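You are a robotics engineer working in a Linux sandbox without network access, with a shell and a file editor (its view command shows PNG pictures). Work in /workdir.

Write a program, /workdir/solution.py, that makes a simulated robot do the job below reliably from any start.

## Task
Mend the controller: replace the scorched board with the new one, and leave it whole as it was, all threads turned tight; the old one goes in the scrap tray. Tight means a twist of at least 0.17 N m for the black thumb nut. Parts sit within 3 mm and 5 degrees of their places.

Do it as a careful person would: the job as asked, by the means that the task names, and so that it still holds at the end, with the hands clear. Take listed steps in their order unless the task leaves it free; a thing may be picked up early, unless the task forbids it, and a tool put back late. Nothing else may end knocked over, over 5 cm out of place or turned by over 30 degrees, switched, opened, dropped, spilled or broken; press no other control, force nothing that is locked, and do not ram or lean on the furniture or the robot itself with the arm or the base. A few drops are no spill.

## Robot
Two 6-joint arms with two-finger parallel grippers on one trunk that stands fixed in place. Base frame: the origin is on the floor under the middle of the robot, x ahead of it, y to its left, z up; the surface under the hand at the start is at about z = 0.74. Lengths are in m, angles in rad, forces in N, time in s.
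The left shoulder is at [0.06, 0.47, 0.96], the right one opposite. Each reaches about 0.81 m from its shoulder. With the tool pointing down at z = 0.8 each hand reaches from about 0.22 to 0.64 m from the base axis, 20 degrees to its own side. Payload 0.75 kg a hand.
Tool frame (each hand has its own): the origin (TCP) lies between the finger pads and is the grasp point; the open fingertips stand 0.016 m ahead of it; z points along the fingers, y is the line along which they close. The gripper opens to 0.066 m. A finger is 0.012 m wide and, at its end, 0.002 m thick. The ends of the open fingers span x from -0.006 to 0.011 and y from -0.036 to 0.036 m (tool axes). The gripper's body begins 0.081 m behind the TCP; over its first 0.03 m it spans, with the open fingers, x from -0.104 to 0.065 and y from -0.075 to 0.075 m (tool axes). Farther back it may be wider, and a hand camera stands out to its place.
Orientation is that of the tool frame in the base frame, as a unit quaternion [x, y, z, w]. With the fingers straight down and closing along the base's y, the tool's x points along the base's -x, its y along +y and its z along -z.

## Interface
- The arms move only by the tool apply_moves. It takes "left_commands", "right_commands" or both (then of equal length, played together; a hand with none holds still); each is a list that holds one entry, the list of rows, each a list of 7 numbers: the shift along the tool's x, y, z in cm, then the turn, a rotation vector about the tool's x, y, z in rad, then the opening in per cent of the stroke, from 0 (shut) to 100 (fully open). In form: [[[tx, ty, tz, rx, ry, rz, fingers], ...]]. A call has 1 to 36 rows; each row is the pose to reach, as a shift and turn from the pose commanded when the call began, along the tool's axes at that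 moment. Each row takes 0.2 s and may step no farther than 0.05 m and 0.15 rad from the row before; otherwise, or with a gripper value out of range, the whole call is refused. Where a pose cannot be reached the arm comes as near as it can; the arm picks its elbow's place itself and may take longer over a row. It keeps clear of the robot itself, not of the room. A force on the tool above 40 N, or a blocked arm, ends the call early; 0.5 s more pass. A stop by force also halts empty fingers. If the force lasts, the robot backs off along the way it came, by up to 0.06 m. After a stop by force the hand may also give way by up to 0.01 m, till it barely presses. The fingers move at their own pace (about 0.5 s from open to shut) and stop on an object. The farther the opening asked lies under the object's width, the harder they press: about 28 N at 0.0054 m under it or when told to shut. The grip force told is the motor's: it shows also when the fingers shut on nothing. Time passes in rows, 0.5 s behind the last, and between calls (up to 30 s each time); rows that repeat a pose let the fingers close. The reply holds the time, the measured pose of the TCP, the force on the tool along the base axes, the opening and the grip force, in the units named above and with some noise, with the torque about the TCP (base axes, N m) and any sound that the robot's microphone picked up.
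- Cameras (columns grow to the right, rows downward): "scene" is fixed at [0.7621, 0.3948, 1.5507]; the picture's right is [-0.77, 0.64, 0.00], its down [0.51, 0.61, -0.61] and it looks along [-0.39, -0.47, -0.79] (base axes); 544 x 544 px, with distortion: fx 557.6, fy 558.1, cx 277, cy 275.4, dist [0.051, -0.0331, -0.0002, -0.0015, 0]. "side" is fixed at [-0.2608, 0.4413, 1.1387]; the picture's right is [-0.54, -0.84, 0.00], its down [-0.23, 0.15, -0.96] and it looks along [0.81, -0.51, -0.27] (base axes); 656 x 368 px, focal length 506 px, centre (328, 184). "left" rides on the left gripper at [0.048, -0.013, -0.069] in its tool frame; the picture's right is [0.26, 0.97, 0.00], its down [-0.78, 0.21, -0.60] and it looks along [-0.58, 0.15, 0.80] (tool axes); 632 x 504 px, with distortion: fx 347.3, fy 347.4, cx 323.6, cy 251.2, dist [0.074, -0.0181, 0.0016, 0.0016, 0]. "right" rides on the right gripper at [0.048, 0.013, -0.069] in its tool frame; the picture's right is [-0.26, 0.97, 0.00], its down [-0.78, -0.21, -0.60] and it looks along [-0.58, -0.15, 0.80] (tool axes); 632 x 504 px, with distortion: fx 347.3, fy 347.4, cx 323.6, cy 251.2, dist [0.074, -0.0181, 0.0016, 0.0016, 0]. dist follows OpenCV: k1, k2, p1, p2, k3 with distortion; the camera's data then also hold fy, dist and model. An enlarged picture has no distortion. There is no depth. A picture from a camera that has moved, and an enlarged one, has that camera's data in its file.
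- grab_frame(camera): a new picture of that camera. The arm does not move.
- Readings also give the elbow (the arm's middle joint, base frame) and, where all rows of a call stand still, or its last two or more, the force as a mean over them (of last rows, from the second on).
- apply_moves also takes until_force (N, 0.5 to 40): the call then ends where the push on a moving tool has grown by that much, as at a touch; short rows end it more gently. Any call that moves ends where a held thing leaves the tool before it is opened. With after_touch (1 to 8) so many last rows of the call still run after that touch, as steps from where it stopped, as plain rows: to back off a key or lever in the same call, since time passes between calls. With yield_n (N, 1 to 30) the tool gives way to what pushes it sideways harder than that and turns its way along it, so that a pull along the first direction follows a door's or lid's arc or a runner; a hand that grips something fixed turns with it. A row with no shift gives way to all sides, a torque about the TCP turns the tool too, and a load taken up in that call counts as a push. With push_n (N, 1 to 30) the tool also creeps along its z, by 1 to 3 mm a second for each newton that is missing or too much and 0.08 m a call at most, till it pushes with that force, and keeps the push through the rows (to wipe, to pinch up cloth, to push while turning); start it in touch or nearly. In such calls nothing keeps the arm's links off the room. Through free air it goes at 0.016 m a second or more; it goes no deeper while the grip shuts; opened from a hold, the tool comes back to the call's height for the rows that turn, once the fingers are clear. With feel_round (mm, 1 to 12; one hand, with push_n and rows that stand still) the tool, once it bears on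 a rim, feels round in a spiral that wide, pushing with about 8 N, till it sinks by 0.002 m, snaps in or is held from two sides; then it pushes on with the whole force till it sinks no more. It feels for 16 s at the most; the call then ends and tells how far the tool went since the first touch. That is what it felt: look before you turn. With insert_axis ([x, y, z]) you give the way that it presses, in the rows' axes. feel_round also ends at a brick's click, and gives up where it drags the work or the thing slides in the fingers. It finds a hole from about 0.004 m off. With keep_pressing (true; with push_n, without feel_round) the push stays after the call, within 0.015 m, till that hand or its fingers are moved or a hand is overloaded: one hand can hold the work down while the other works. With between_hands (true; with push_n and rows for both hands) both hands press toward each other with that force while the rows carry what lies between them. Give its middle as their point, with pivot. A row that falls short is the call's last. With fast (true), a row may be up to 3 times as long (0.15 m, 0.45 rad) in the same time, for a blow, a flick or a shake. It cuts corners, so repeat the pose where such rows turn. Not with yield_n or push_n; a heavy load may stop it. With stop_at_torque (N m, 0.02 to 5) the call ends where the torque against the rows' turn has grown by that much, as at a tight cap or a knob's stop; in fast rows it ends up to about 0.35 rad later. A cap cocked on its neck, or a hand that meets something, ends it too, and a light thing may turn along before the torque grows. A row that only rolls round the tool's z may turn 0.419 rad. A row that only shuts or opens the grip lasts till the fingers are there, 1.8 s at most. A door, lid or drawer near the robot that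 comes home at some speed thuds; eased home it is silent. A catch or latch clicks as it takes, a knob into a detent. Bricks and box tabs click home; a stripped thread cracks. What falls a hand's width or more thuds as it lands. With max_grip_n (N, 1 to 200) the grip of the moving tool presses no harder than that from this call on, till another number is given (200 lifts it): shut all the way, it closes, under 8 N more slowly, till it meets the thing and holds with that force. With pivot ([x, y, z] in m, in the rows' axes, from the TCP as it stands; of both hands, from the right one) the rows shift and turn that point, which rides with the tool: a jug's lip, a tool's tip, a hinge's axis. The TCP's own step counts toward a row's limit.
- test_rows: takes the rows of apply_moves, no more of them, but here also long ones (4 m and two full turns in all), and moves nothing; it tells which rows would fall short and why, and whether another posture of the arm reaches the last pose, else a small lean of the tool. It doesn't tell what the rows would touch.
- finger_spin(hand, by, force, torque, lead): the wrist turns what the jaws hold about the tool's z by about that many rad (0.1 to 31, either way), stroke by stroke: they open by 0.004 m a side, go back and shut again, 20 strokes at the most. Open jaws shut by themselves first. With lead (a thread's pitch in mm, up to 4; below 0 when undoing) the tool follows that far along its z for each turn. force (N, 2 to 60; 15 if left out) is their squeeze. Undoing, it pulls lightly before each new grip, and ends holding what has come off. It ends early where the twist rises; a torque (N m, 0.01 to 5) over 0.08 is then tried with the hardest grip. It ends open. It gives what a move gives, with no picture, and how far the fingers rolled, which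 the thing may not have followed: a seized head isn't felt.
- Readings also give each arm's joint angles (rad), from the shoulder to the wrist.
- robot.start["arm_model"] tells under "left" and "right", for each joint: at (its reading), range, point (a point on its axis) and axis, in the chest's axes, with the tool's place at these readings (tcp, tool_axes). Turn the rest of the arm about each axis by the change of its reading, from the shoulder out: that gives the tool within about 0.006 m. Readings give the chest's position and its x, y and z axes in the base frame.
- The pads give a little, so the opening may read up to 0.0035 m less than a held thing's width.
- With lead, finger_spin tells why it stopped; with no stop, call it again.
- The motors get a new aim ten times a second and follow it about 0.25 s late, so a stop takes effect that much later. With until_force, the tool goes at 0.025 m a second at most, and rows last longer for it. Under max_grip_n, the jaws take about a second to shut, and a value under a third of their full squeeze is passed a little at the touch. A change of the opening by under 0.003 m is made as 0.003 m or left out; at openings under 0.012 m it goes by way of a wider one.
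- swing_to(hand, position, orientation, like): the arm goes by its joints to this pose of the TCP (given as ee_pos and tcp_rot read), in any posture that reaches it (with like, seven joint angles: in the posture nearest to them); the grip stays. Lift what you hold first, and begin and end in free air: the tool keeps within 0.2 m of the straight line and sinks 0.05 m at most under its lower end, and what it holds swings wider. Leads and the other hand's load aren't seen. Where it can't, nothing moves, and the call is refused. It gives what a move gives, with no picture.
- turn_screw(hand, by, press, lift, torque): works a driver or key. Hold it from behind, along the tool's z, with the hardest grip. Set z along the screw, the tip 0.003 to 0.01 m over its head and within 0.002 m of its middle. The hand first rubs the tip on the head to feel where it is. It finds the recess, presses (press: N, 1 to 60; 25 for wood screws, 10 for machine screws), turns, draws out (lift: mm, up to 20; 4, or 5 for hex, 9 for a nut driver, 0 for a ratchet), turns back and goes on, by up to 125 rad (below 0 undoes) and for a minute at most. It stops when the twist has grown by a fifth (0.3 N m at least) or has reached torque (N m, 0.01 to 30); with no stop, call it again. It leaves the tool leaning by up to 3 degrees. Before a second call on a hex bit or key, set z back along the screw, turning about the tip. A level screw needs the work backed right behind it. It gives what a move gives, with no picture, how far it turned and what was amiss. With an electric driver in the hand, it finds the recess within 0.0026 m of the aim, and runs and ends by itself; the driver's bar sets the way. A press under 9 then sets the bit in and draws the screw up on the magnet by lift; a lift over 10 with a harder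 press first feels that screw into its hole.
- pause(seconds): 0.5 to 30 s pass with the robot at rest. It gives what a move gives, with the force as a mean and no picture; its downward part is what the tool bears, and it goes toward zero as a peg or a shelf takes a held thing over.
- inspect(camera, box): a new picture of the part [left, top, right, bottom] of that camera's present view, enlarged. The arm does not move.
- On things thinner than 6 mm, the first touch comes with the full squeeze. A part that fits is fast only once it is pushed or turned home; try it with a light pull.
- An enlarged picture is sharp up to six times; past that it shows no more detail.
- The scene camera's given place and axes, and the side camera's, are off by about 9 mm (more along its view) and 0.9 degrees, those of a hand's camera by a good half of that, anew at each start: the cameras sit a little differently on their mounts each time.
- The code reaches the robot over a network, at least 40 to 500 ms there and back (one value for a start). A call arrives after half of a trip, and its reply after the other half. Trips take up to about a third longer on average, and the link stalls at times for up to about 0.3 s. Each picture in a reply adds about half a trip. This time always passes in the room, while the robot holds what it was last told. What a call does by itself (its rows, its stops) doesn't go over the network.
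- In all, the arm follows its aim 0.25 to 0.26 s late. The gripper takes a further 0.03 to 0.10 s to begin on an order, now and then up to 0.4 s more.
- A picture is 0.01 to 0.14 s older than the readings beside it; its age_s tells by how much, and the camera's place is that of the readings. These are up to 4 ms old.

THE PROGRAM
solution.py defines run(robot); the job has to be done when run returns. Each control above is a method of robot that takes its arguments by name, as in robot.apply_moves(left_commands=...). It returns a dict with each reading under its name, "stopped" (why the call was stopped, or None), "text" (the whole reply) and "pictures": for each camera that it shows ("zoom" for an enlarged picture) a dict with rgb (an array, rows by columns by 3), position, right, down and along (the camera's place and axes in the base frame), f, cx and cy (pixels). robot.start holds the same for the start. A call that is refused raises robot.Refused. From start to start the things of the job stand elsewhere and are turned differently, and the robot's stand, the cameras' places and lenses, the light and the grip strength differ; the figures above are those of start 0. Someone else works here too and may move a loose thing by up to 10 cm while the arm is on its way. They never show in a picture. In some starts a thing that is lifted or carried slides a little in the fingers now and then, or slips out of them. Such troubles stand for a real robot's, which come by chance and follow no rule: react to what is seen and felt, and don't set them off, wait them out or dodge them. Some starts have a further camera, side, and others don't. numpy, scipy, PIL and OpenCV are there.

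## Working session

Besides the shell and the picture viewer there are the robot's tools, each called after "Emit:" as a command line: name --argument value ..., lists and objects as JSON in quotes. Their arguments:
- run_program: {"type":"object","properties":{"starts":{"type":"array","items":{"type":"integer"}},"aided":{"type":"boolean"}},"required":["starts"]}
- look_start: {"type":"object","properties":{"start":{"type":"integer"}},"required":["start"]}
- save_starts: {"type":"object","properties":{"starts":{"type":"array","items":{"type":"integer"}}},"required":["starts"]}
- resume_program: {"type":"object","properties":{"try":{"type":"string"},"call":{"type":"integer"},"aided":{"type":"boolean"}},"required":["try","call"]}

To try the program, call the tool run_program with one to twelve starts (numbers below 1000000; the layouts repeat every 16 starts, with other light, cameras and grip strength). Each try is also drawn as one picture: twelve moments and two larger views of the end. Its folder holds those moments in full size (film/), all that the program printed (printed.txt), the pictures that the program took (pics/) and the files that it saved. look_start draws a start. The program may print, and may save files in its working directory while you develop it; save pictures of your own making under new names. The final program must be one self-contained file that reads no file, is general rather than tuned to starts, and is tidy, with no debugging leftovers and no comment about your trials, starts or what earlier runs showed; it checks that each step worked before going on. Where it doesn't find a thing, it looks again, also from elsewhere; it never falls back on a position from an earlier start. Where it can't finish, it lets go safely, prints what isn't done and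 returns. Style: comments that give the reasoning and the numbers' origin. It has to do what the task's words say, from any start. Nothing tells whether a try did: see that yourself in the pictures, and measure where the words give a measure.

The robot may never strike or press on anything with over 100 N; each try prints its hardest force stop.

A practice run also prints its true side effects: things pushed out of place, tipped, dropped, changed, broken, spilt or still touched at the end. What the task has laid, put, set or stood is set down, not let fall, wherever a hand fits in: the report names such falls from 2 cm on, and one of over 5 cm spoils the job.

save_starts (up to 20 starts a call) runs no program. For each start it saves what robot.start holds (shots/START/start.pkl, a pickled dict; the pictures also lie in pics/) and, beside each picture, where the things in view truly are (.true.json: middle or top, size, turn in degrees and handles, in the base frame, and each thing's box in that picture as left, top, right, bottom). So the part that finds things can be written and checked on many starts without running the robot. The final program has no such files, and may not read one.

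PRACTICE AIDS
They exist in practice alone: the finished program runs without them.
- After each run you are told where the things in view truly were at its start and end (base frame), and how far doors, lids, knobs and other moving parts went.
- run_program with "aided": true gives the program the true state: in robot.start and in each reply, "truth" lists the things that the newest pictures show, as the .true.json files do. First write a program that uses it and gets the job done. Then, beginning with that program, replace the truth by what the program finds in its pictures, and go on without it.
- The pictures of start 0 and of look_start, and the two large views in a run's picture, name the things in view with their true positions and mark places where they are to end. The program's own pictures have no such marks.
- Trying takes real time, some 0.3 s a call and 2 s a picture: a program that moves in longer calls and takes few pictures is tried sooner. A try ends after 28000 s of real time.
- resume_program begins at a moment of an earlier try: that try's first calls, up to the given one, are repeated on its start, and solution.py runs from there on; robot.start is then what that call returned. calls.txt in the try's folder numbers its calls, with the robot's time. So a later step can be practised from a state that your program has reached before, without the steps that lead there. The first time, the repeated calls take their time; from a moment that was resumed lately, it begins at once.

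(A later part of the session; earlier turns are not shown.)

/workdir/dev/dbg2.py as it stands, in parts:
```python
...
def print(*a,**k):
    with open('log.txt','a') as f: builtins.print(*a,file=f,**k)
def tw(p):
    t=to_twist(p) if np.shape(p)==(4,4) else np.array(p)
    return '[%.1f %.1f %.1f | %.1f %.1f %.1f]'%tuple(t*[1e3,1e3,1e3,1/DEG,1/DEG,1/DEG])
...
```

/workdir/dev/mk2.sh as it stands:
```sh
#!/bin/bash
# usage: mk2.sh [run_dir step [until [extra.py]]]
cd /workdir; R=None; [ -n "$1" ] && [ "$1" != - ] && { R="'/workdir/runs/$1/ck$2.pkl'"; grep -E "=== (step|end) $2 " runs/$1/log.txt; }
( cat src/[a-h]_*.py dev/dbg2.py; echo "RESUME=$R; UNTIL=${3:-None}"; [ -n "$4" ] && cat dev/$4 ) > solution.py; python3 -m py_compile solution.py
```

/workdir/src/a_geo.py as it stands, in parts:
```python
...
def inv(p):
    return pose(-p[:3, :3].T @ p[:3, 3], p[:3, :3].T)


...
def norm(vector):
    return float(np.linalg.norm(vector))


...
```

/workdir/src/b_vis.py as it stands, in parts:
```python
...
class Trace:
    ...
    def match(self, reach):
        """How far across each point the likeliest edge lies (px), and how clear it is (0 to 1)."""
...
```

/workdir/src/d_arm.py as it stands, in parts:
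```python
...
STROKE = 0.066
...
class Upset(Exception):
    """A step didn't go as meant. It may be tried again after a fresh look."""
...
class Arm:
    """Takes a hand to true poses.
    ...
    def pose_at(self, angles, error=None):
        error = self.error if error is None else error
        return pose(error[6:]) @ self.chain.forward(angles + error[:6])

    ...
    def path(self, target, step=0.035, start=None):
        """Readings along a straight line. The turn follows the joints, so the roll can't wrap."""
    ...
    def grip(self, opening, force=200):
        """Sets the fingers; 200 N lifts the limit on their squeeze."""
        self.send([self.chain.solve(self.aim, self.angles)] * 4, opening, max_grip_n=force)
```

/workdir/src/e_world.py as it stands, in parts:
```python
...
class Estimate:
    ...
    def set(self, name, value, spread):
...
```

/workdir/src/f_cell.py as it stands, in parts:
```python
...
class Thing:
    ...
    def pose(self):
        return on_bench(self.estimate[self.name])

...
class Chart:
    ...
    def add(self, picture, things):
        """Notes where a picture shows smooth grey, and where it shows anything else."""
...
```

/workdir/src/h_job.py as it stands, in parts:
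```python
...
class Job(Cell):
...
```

```bash
cd /workdir; python3 - <<'EOF'
import glob,re,numpy as np,collections
R=collections.defaultdict(list)
for d in sorted(glob.glob('runs/03[5-9]*')+glob.glob('runs/04[78]*')):
    last={}
    try: L=open(d+'/log.txt',errors='ignore').readlines()
    except: continue
    for l in L:
        if 'clasp' in l: last={}
        m=re.match(r'  grasp ([a-z ]+) ([\d.]+)/\d+ \[(.*)\] w',l)
        if m and float(m[2])>0.6:
            v=np.array(m[3].replace('|','').split(),float);n=m[1].replace('left ','').replace('right ','')
            if n in last: R[n].append((d[5:],v-last[n]))
            last[n]=v
for n,r in R.items():
    big=[(d,v) for d,v in r if np.abs(v[:3]).max()>2.5 or np.abs(v[3:]).max()>4]
    print(n,len(r),'big',len(big))
    for d,v in big[:14]: print('   ',d,v.round(1))
EOF
```

```text
controller 91 big 0
nut 362 big 10
    035_start51 [ 0.1  0.   2.9 -0.2  0.2  0. ]
    035_start51 [ 2.1  0.  -1.2  0.  -9.5  0. ]
    035_start51 [-1.7 -0.1  1.4  0.1  6.4 -0. ]
    039_start103 [ 0.2 -0.1  1.   0.  -5.1  0. ]
    039_start103 [ 0.1 -0.1  1.7 -0.  -6.5 -0. ]
    039_start79 [-1.6  0.   2.1 -0.1  9.1  0. ]
    039_start79 [-1.2  0.   1.   0.   5.7  0. ]
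    039_start89 [ 0.5  0.   0.7  0.  -4.4  0. ]
    048_start121 [-0.3  0.   2.9 -0.   1.8 -0. ]
    048_start121 [-0.1  0.1  3.   0.   1.4  0. ]
hood 99 big 8
    035_start59 [ 0.1  0.   3.5 -0.1  0.1 -0.2]
    037_start67 [ 0.1 -0.1  5.8 -0.1 -0.3  0. ]
    037_start72 [ 0.   0.   5.9 -0.1  0.  -0.1]
    039_start76 [ 0.   0.   4.1  0.1 -0.1  0. ]
    039_start89 [-0.1  0.   6.3  0.2  0.2 -0.2]
    047_start105 [ 0.3  0.   6.2  0.2 -1.7  0.2]
    047_start105 [-0.3  0.   6.8 -0.1  1.1  0.1]
    048_start116 [-0.2  0.   6.4 -0.1  0.5 -0. ]
scorched board 51 big 8
    037_start64 [ 0.1  0.   2.6  0.1  0.6 -0.1]
    037_start70 [ 0.   0.   3.3  0.  -0.7 -0.2]
    039_start100 [0.7 0.  3.  0.  1.9 0.1]
    039_start89 [ 0.2  0.   5.2 -0.2 -0.1 -0.1]
    039_start90 [-0.2  0.   3.6 -0.2  4.  -0.1]
    048_start116 [ 0.1  0.   1.   0.  -4.9  0. ]
    048_start121 [ 0.9  0.1  6.1  0.  -0.7  0. ]
    048_start126 [-0.9 -0.2  3.8 -0.3  2.4  0. ]
new board 161 big 4
    035_start59 [-0.2  0.2  2.7  0.7  0.9  0.1]
    039_start78 [ 0.  -0.1  6.6  0.1  0.4  0.2]
    047_start105 [-0.3 -0.2  6.5 -0.2  0.4  0. ]
    048_start119 [2.4 0.2 4.1 0.5 1.4 0. ]
```

```bash
cd /workdir; cat > dev/x_slip.py <<'EOF'
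_follow=Arm.follow;DROPPED=set();JOB=[None]
def follow(hand,path,*a,**k):
    part=hand.held;job=JOB[0]
    if isinstance(part,Part) and (job.step_no,) not in DROPPED and not part.tilt and norm((hand.pose_at(path[-1])-hand.pose)[:2,3])>0.04:
        DROPPED.add((job.step_no,));rng=np.random.default_rng(int(abs(hand.pose[0,3])*1e7))
        share=rng.uniform(0,1);start=hand.angles
        fine=hand.path(hand.pose_at(path[-1]),0.003);n=int(share*len(fine))
        if n>1: _follow(hand,hand.path(hand.pose_at(fine[n])),free=False)
        print('FORCED',part.name,'%.2f'%share,'in controller',tw(inv(job.controller.pose)@hand.pose@hand.grasp))
        hand.grip(STROKE);hand.grip(0)
        raise Upset('forced drop')
    _follow(hand,path,*a,**k)
Arm.follow=follow
_steps=Job.steps
def steps(job):
    JOB[0]=job
    return [(n,(lambda:None) if i in (5,6,7,8,12) else s) for i,(n,s) in enumerate(_steps(job))]
Job.steps=steps
EOF
cat > dev/sum2 <<'EOF'
#!/bin/bash
cd /workdir; for d in $(ls -d runs/*/ | tail -${1:-4}); do echo "## $d $(grep -E '^=== ' $d/log.txt | tail -1)"; grep -nE "FORCED|Trying|located|parking 2 F|Trouble:|Error|STOP.*(force|left the|block)|Not done" $d/log.txt | grep -v "forced drop" | sed -E 's/ 740.0 \| -?0.0 -?0.0//; s/\] \[.*//; s/(FORCED.*) in controller (.*) \|.*/\1 \2/; s/Trying again, since//; s/\.[0-9] / /g; s/: +/:/' | cut -c1-${2:-80} | tr '\n' ';'; echo; done
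EOF
dev/mk2.sh - 0 None x_slip.py
```

```text
(no output)
```

Emit:
run_program --starts '[0,1,2,3,4,5,6,8]'

```text
start 0: the program ran to its end; ended at 311 s after 143 calls; force stops 0; side effects: none; picture: runs/049_start0/film.png
truly, at the start (base frame, m): controller base middle [0.443, -0.081, 0.78], turned -23.0 degrees; fan hood middle [0.443, -0.081, 0.791], turned -23.0 degrees; board middle [0.493, -0.225, 0.773], turned -54.0 degrees; black thumb nut middle [0.385, -0.056, 0.821], turned -23.0 degrees; black thumb nut middle [0.501, -0.105, 0.821], turned -23.0 degrees; scrap top [0.445, 0.23, 0.744], turned -90.0 degrees; scrap tray middle [0.445, 0.23, 0.754], turned -90.0 degrees; card rest middle [0.491, -0.222, 0.751], turned -54.0 degrees; controller leaflet middle [0.716, -0.065, 0.873], turned -78.0 degrees
truly, at the end (base frame, m): controller base middle [0.351, -0.059, 0.78], turned -91.0 degrees; fan hood middle [0.351, -0.059, 0.791], turned -91.0 degrees; board middle [0.493, -0.225, 0.773], turned -54.0 degrees; black thumb nut middle [0.353, -0.008, 0.822], turned -47.0 degrees; black thumb nut middle [0.351, -0.122, 0.821], turned -90.0 degrees; scrap top [0.445, 0.23, 0.744], turned -90.0 degrees; label middle [0.443, 0.6, 0.815], turned -90.0 degrees; scrap tray middle [0.445, 0.23, 0.754], turned -90.0 degrees; label feeder middle [0.476, 0.6, 0.777], turned -90.0 degrees; card rest middle [0.491, -0.222, 0.751], turned -54.0 degrees
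truly, parts that move: mailer right inner wall turns from 90 (shut) to 0 (open) degrees: 0 at the start, 0 to 0 on the way, 0 at the end
FAILED at step 2

start 1: the program ran to its end; ended at 298 s after 155 calls; force stops 0; side effects: none; picture: runs/049_start1/film.png
truly, at the start (base frame, m): controller base middle [0.309, -0.042, 0.78], turned -54.0 degrees; fan hood middle [0.309, -0.042, 0.791], turned -54.0 degrees; board middle [0.463, -0.153, 0.773], turned -77.0 degrees; black thumb nut middle [0.272, 0.009, 0.821], turned -54.0 degrees; black thumb nut middle [0.345, -0.093, 0.821], turned -54.0 degrees; scrap top [0.445, 0.23, 0.744], turned -90.0 degrees; card rest middle [0.462, -0.149, 0.751], turned -77.0 degrees; scrap tray middle [0.445, 0.23, 0.754], turned -90.0 degrees; controller leaflet middle [0.685, -0.123, 0.873], turned -72.0 degrees
truly, at the end (base frame, m): controller base middle [0.313, -0.046, 0.78], turned -91.0 degrees; fan hood middle [0.313, -0.046, 0.791], turned -91.0 degrees; board middle [0.463, -0.153, 0.773], turned -77.0 degrees; black thumb nut middle [0.294, -0.106, 0.825], turned -101.0 degrees; black thumb nut middle [0.313, -0.109, 0.821], turned -91.0 degrees; scrap top [0.445, 0.23, 0.744], turned -90.0 degrees; label middle [0.443, 0.6, 0.815], turned -90.0 degrees; scrap tray middle [0.445, 0.23, 0.754], turned -90.0 degrees; label feeder middle [0.476, 0.6, 0.777], turned -90.0 degrees; card rest middle [0.462, -0.149, 0.751], turned -77.0 degrees
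truly, parts that move: mailer right inner wall turns from 90 (shut) to 0 (open) degrees: 0 at the start, 0 to 0 on the way, 0 at the end
FAILED at step 2

start 2: the program ran to its end; ended at 552 s after 222 calls; force stops 0; side effects: none; picture: runs/049_start2/film.png
truly, at the start (base frame, m): controller base middle [0.412, -0.073, 0.78], turned -60.0 degrees; fan hood middle [0.412, -0.073, 0.791], turned -60.0 degrees; board middle [0.254, -0.2, 0.773], turned -95.0 degrees; black thumb nut middle [0.381, -0.019, 0.821], turned -60.0 degrees; black thumb nut middle [0.444, -0.128, 0.821], turned -60.0 degrees; scrap top [0.395, 0.23, 0.744], turned -90.0 degrees; scrap tray middle [0.395, 0.23, 0.754], turned -90.0 degrees; card rest middle [0.254, -0.197, 0.751], turned -95.0 degrees; controller leaflet middle [0.653, -0.087, 0.873], turned -88.0 degrees
truly, at the end (base frame, m): controller base middle [0.364, -0.056, 0.78], turned -75.0 degrees; fan hood middle [0.32, -0.198, 0.784], turned -64.0 degrees; board middle [0.356, -0.026, 0.781], turned -75.0 degrees; board middle [0.364, -0.057, 0.781], turned -75.0 degrees; board middle [0.253, -0.201, 0.773], turned -95.0 degrees; black thumb nut middle [0.367, -0.217, 0.747], turned 124.0 degrees; black thumb nut middle [0.43, -0.205, 0.747], turned -176.0 degrees; scorched board middle [0.372, -0.088, 0.781], turned -75.0 degrees; scrap top [0.395, 0.23, 0.744], turned -90.0 degrees; label middle [0.393, 0.6, 0.815], turned -90.0 degrees; scrap tray middle [0.395, 0.23, 0.754], turned -90.0 degrees; card rest middle [0.254, -0.197, 0.751], turned -95.0 degrees; label feeder middle [0.426, 0.6, 0.777], turned -90.0 degrees
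truly, parts that move: mailer right inner wall turns from 90 (shut) to 0 (open) degrees: 0 at the start, 0 to 0 on the way, 0 at the end
FAILED at step 4

start 3: the program ran to its end; ended at 1156 s after 531 calls; force stops 0; side effects: none; picture: runs/049_start3/film.png
truly, at the start (base frame, m): controller base middle [0.405, -0.108, 0.78], turned -152.0 degrees; fan hood middle [0.405, -0.108, 0.791], turned -152.0 degrees; board middle [0.393, -0.283, 0.773], turned -110.0 degrees; black thumb nut middle [0.46, -0.078, 0.821], turned -152.0 degrees; black thumb nut middle [0.349, -0.137, 0.821], turned -152.0 degrees; scrap top [0.445, 0.18, 0.744], turned -90.0 degrees; card rest middle [0.394, -0.28, 0.751], turned -110.0 degrees; scrap tray middle [0.445, 0.18, 0.754], turned -90.0 degrees; controller leaflet middle [0.67, -0.116, 0.873], turned -74.0 degrees
truly, at the end (base frame, m): controller base middle [0.299, -0.073, 0.78], turned -88.0 degrees; fan hood middle [0.3, -0.074, 0.791], turned 92.0 degrees; board middle [0.393, -0.283, 0.773], turned -110.0 degrees; black thumb nut middle [0.344, -0.034, 0.747], turned 135.0 degrees; black thumb nut middle [0.297, -0.2, 0.747], turned -67.0 degrees; scrap top [0.445, 0.18, 0.744], turned -90.0 degrees; label middle [0.443, 0.55, 0.815], turned -90.0 degrees; label feeder middle [0.476, 0.55, 0.777], turned -90.0 degrees; card rest middle [0.394, -0.28, 0.751], turned -110.0 degrees; scrap tray middle [0.445, 0.18, 0.754], turned -90.0 degrees; mailer right inner wall middle [0.357, 0.703, 0.741], turned to 0.0 degrees (shut 90.0, open 0.0)
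truly, parts that move: mailer right inner wall turns from 90 (shut) to 0 (open) degrees: 0 at the start, 0 to 0 on the way, 0 at the end; mailer right wall top turns from 90 (shut) to 0 (open) degrees: 0 at the start, 0 to 0 on the way, 0 at the end
FAILED at step 10

start 4: the program ran to its end; ended at 343 s after 172 calls; force stops 0; side effects: none; picture: runs/049_start4/film.png
truly, at the start (base frame, m): controller base middle [0.444, 0.057, 0.78], turned -93.0 degrees; fan hood middle [0.444, 0.057, 0.791], turned -93.0 degrees; board middle [0.467, -0.112, 0.773], turned -110.0 degrees; black thumb nut middle [0.446, 0.12, 0.821], turned -93.0 degrees; black thumb nut middle [0.441, -0.006, 0.821], turned -93.0 degrees; scrap top [0.495, 0.28, 0.744], turned -90.0 degrees; scrap tray middle [0.495, 0.28, 0.754], turned -90.0 degrees; card rest middle [0.468, -0.109, 0.751], turned -110.0 degrees; controller leaflet middle [0.631, -0.095, 0.873], turned -88.0 degrees
truly, at the end (base frame, m): controller base middle [0.304, -0.01, 0.78], turned -90.0 degrees; fan hood middle [0.304, -0.01, 0.791], turned -90.0 degrees; board middle [0.467, -0.112, 0.773], turned -110.0 degrees; black thumb nut middle [0.288, -0.042, 0.825], turned -173.0 degrees; black thumb nut middle [0.304, -0.073, 0.821], turned -90.0 degrees; scrap top [0.495, 0.28, 0.744], turned -90.0 degrees; scrap tray middle [0.495, 0.28, 0.754], turned -90.0 degrees; label middle [0.493, 0.65, 0.815], turned -90.0 degrees; label feeder middle [0.526, 0.65, 0.777], turned -90.0 degrees; card rest middle [0.468, -0.109, 0.751], turned -110.0 degrees; controller leaflet middle [0.631, -0.095, 0.873], turned -88.0 degrees
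FAILED at step 2

start 5: the program ran to its end; ended at 297 s after 139 calls; force stops 0; side effects: none; picture: runs/049_start5/film.png
truly, at the start (base frame, m): controller base middle [0.311, -0.047, 0.78], turned -66.0 degrees; fan hood middle [0.311, -0.047, 0.791], turned -66.0 degrees; board middle [0.425, -0.197, 0.773], turned -97.0 degrees; black thumb nut middle [0.285, 0.011, 0.821], turned -66.0 degrees; black thumb nut middle [0.336, -0.105, 0.821], turned -66.0 degrees; scrap top [0.395, 0.23, 0.744], turned -90.0 degrees; scrap tray middle [0.395, 0.23, 0.754], turned -90.0 degrees; card rest middle [0.425, -0.194, 0.751], turned -97.0 degrees; controller leaflet middle [0.635, 0.075, 0.873], turned -105.0 degrees
truly, at the end (base frame, m): controller base middle [0.314, -0.04, 0.78], turned -91.0 degrees; fan hood middle [0.314, -0.04, 0.791], turned -91.0 degrees; board middle [0.425, -0.197, 0.773], turned -97.0 degrees; black thumb nut middle [0.312, -0.107, 0.835], turned -157.0 degrees; black thumb nut middle [0.313, -0.103, 0.821], turned -91.0 degrees; scrap top [0.395, 0.23, 0.744], turned -90.0 degrees; label middle [0.393, 0.6, 0.815], turned -90.0 degrees; label feeder middle [0.426, 0.6, 0.777], turned -90.0 degrees; scrap tray middle [0.395, 0.23, 0.754], turned -90.0 degrees; card rest middle [0.425, -0.194, 0.751], turned -97.0 degrees; controller leaflet middle [0.635, 0.075, 0.873], turned -105.0 degrees
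truly, parts that move: mailer right inner wall turns from 90 (shut) to 0 (open) degrees: 0 at the start, 0 to 0 on the way, 0 at the end
FAILED at step 2

start 6: the program ran to its end; ended at 1097 s after 544 calls; force stops 0; side effects: none; picture: runs/049_start6/film.png
truly, at the start (base frame, m): controller base middle [0.316, -0.054, 0.78], turned -70.0 degrees; fan hood middle [0.316, -0.054, 0.791], turned -70.0 degrees; board middle [0.504, -0.277, 0.773], turned -94.0 degrees; black thumb nut middle [0.295, 0.005, 0.821], turned -70.0 degrees; black thumb nut middle [0.337, -0.114, 0.821], turned -70.0 degrees; scrap top [0.472, 0.049, 0.744], turned 87.0 degrees; card rest middle [0.504, -0.273, 0.751], turned -94.0 degrees; scrap tray middle [0.472, 0.049, 0.754], turned 87.0 degrees
truly, at the end (base frame, m): controller base middle [0.3, -0.044, 0.78], turned -72.0 degrees; fan hood middle [0.3, -0.044, 0.791], turned -72.0 degrees; board middle [0.504, -0.277, 0.773], turned -94.0 degrees; black thumb nut middle [0.28, 0.016, 0.821], turned -98.0 degrees; black thumb nut middle [0.319, -0.104, 0.821], turned 94.0 degrees; scrap top [0.472, 0.049, 0.744], turned 87.0 degrees; scrap tray middle [0.472, 0.049, 0.754], turned 87.0 degrees; card rest middle [0.504, -0.273, 0.751], turned -94.0 degrees; label middle [0.443, 0.55, 0.815], turned -90.0 degrees; label feeder middle [0.476, 0.55, 0.777], turned -90.0 degrees; controller leaflet middle [0.73, -0.002, 0.873], turned -74.0 degrees

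start 8: the program ran to its end; ended at 701 s after 273 calls; force stops 0; side effects: none; picture: runs/049_start8/film.png
truly, at the start (base frame, m): controller base middle [0.304, -0.069, 0.78], turned -102.0 degrees; fan hood middle [0.304, -0.069, 0.791], turned -102.0 degrees; board middle [0.427, -0.151, 0.773], turned -113.0 degrees; black thumb nut middle [0.317, -0.007, 0.821], turned -102.0 degrees; black thumb nut middle [0.29, -0.131, 0.821], turned -102.0 degrees; scrap top [0.492, 0.115, 0.744], turned 155.0 degrees; scrap tray middle [0.492, 0.115, 0.754], turned 155.0 degrees; card rest middle [0.429, -0.147, 0.751], turned -113.0 degrees; controller leaflet middle [0.743, -0.027, 0.873], turned -85.0 degrees
truly, at the end (base frame, m): controller base middle [0.312, -0.042, 0.78], turned -90.0 degrees; fan hood middle [0.428, -0.088, 0.782], turned -152.0 degrees; board middle [0.312, -0.011, 0.781], turned -90.0 degrees; board middle [0.312, -0.043, 0.781], turned -90.0 degrees; board middle [0.43, -0.153, 0.773], turned -110.0 degrees; black thumb nut middle [0.406, -0.027, 0.747], turned -153.0 degrees; black thumb nut middle [0.306, -0.392, 0.747], turned 51.0 degrees; scorched board middle [0.313, -0.075, 0.781], turned -90.0 degrees; scrap top [0.492, 0.115, 0.744], turned 155.0 degrees; card rest middle [0.432, -0.15, 0.751], turned -110.0 degrees; controller leaflet middle [0.743, -0.027, 0.873], turned -85.0 degrees; scrap tray middle [0.492, 0.115, 0.754], turned 155.0 degrees; label feeder middle [0.476, 0.6, 0.777], turned -90.0 degrees
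FAILED at step 4
```

```bash
cd /workdir; dev/sum2 8
```

```text
## runs/049_start0/ === step 2 undo the left nut call 45 t 91.2 cpu 20
60:FORCED left nut 0.05 [-51 1 102.7;99:<run_path>.Trouble:the left nut isn't found;
## runs/049_start1/ === step 2 undo the left nut call 49 t 83.5 cpu 17
64:FORCED left nut 0.52 [59 -10 106.2;103:<run_path>.Trouble:the left nut isn't found;
## runs/049_start2/ === step 4 lift off the hood call 162 t 368.9 cpu 32
60:FORCED left nut 0.91 [142 -44 106.5;70:located left nut 0 [354 -207 19.4];102:FORCED right nut 0.71 [161 22 104.3;112:located right nut 0 [425 -207 57.3];123:FORCED hood 0.17 [51 -9 99.4;162:<run_path>.Trouble:the hood isn't found;
## runs/049_start3/ === step 10 tighten the left nut call 410 t 878.5 cpu 112
67:FORCED left nut 0.64 [85 -16 105.3;77:located left nut 90 [343 -286 157.3];111:FORCED right nut 0.14 [81 -8 102.7;121:located right nut 0 [300 -200 -177.8];132:FORCED hood 0.26 [3 30 99.0;140:located hood 180 [474 -60 -99.9];169:located hood 180 [463 -122 -89.6];193:located hood 90 [499 -297 -119.9];219:located hood 0 [459 -90 -89.3];229:STOP 346 stopped in row 5 (right hand): the held thing left the tool; the co;230:the right hand was stopped in row 5 (right hand): the held thing left the to;237:located hood 0 [443 -98 -83.9];247:FORCED hood 0.00 [31 140 104.0;256:located hood 0 [443 -101 -83.6];296:located left nut 90 [526 -139 -179.9];314:located left nut 0 [431 -83 -0.3];324:FORCED left nut 0.62 [-37 48 105.3;368:<run_path>.Trouble:the left nut isn't found;
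## runs/049_start4/ === step 2 undo the left nut call 52 t 103.1 cpu 24
69:FORCED left nut 0.47 [44 -3 103.3;108:<run_path>.Trouble:the left nut isn't found;
## runs/049_start5/ === step 2 undo the left nut call 46 t 86.9 cpu 18
59:FORCED left nut 0.55 [65 -2 107.1;99:<run_path>.Trouble:the left nut isn't found;
## runs/049_start6/ === end 13 call 544 t 1096.4
55:FORCED left nut 0.92 [147 -58 107.1;66:located left nut 0 [308 -209 16.6];118:FORCED right nut 0.72 [158 16 105.5;128:located right nut 0 [381 -194 54.7];139:FORCED hood 0.97 [309 -84 107.0;148:located hood 0 [332 -370 -9.1];171:FORCED hood 0.48 [162 -25 100.2;180:located hood 0 [330 -230 -31.0];209:FORCED left nut 0.02 [143 -56 103.5;219:located left nut 0 [308 -209 59.9];289:FORCED right nut 0.64 [99 4 103.4;300:located right nut 0 [351 -140 2.9];329:located right nut 0 [447 -106 -0.3];
## runs/049_start8/ === step 4 lift off the hood call 159 t 333.9 cpu 31
58:FORCED left nut 0.71 [-15 93 102.8;69:located left nut 0 [406 -28 106.5];103:FORCED right nut 0.17 [82 -3 103.7;115:located right nut 180 [309 -393 177.3];126:FORCED hood 0.25 [68 35 101.0;138:located hood 180 [431 -70 -152.1];140:the hood isn't where it was.;155:located hood 180 [424 -76 -152.3];157:the hood isn't where it was.;164:located hood 180 [426 -80 -152.1];166:the hood isn't where it was.;173:located hood 180 [426 -79 -152.1];175:the hood isn't where it was.;190:located hood 180 [428 -82 -151.9];212:<run_path>.Trouble:the hood isn't where it was;
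```

```bash
cd /workdir && wc -l src/*.py && ls dev && cat dev/mk2.sh && ls | head -50
```

```text
    72 src/a_geo.py
   392 src/b_vis.py
   161 src/c_models.py
   283 src/d_arm.py
    58 src/e_world.py
   246 src/f_cell.py
   299 src/g_hands.py
   807 src/h_job.py
  2318 total
an1.py
col.py
crop.py
crops.py
dbg.py
dbg2.py
dv.py
e1.py
e10.py
e11.py
e12.py
e13.py
e14.py
e15.py
e16.py
e17.py
e2.py
e3.py
e4.py
e5.py
e6.py
e7.py
e8.py
e9.py
kin.py
kin_body.py
lastlog
lay.py
m1.py
m10.py
m11.py
m12.py
m13.py
m14.py
m15.py
m16.py
m17.py
m18.py
m19.py
m2.py
m20.py
m21.py
m22.py
m23.py
m24.py
m3.py
m4.py
m5.py
m6.py
m7.py
m8.py
m9.py
mk.sh
mk2.sh
mont.py
off.py
plot.py
remake.py
sub.py
sum
sum2
x1.py
x2.py
x3.py
x4.py
x5.py
x6.py
x7.py
x8.py
x_drop.py
x_nuts.py
x_remake.py
x_slip.py
xlib.py
xw.py
#!/bin/bash
# usage: mk2.sh [run_dir step [until [extra.py]]]
cd /workdir; R=None; [ -n "$1" ] && [ "$1" != - ] && { R="'/workdir/runs/$1/ck$2.pkl'"; grep -E "=== (step|end) $2 " runs/$1/log.txt; }
( cat src/[a-h]_*.py dev/dbg2.py; echo "RESUME=$R; UNTIL=${3:-None}"; [ -n "$4" ] && cat dev/$4 ) > solution.py; python3 -m py_compile solution.py
__pycache__
dev
old
pics
runs
shots
solution.py
src
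start0
```

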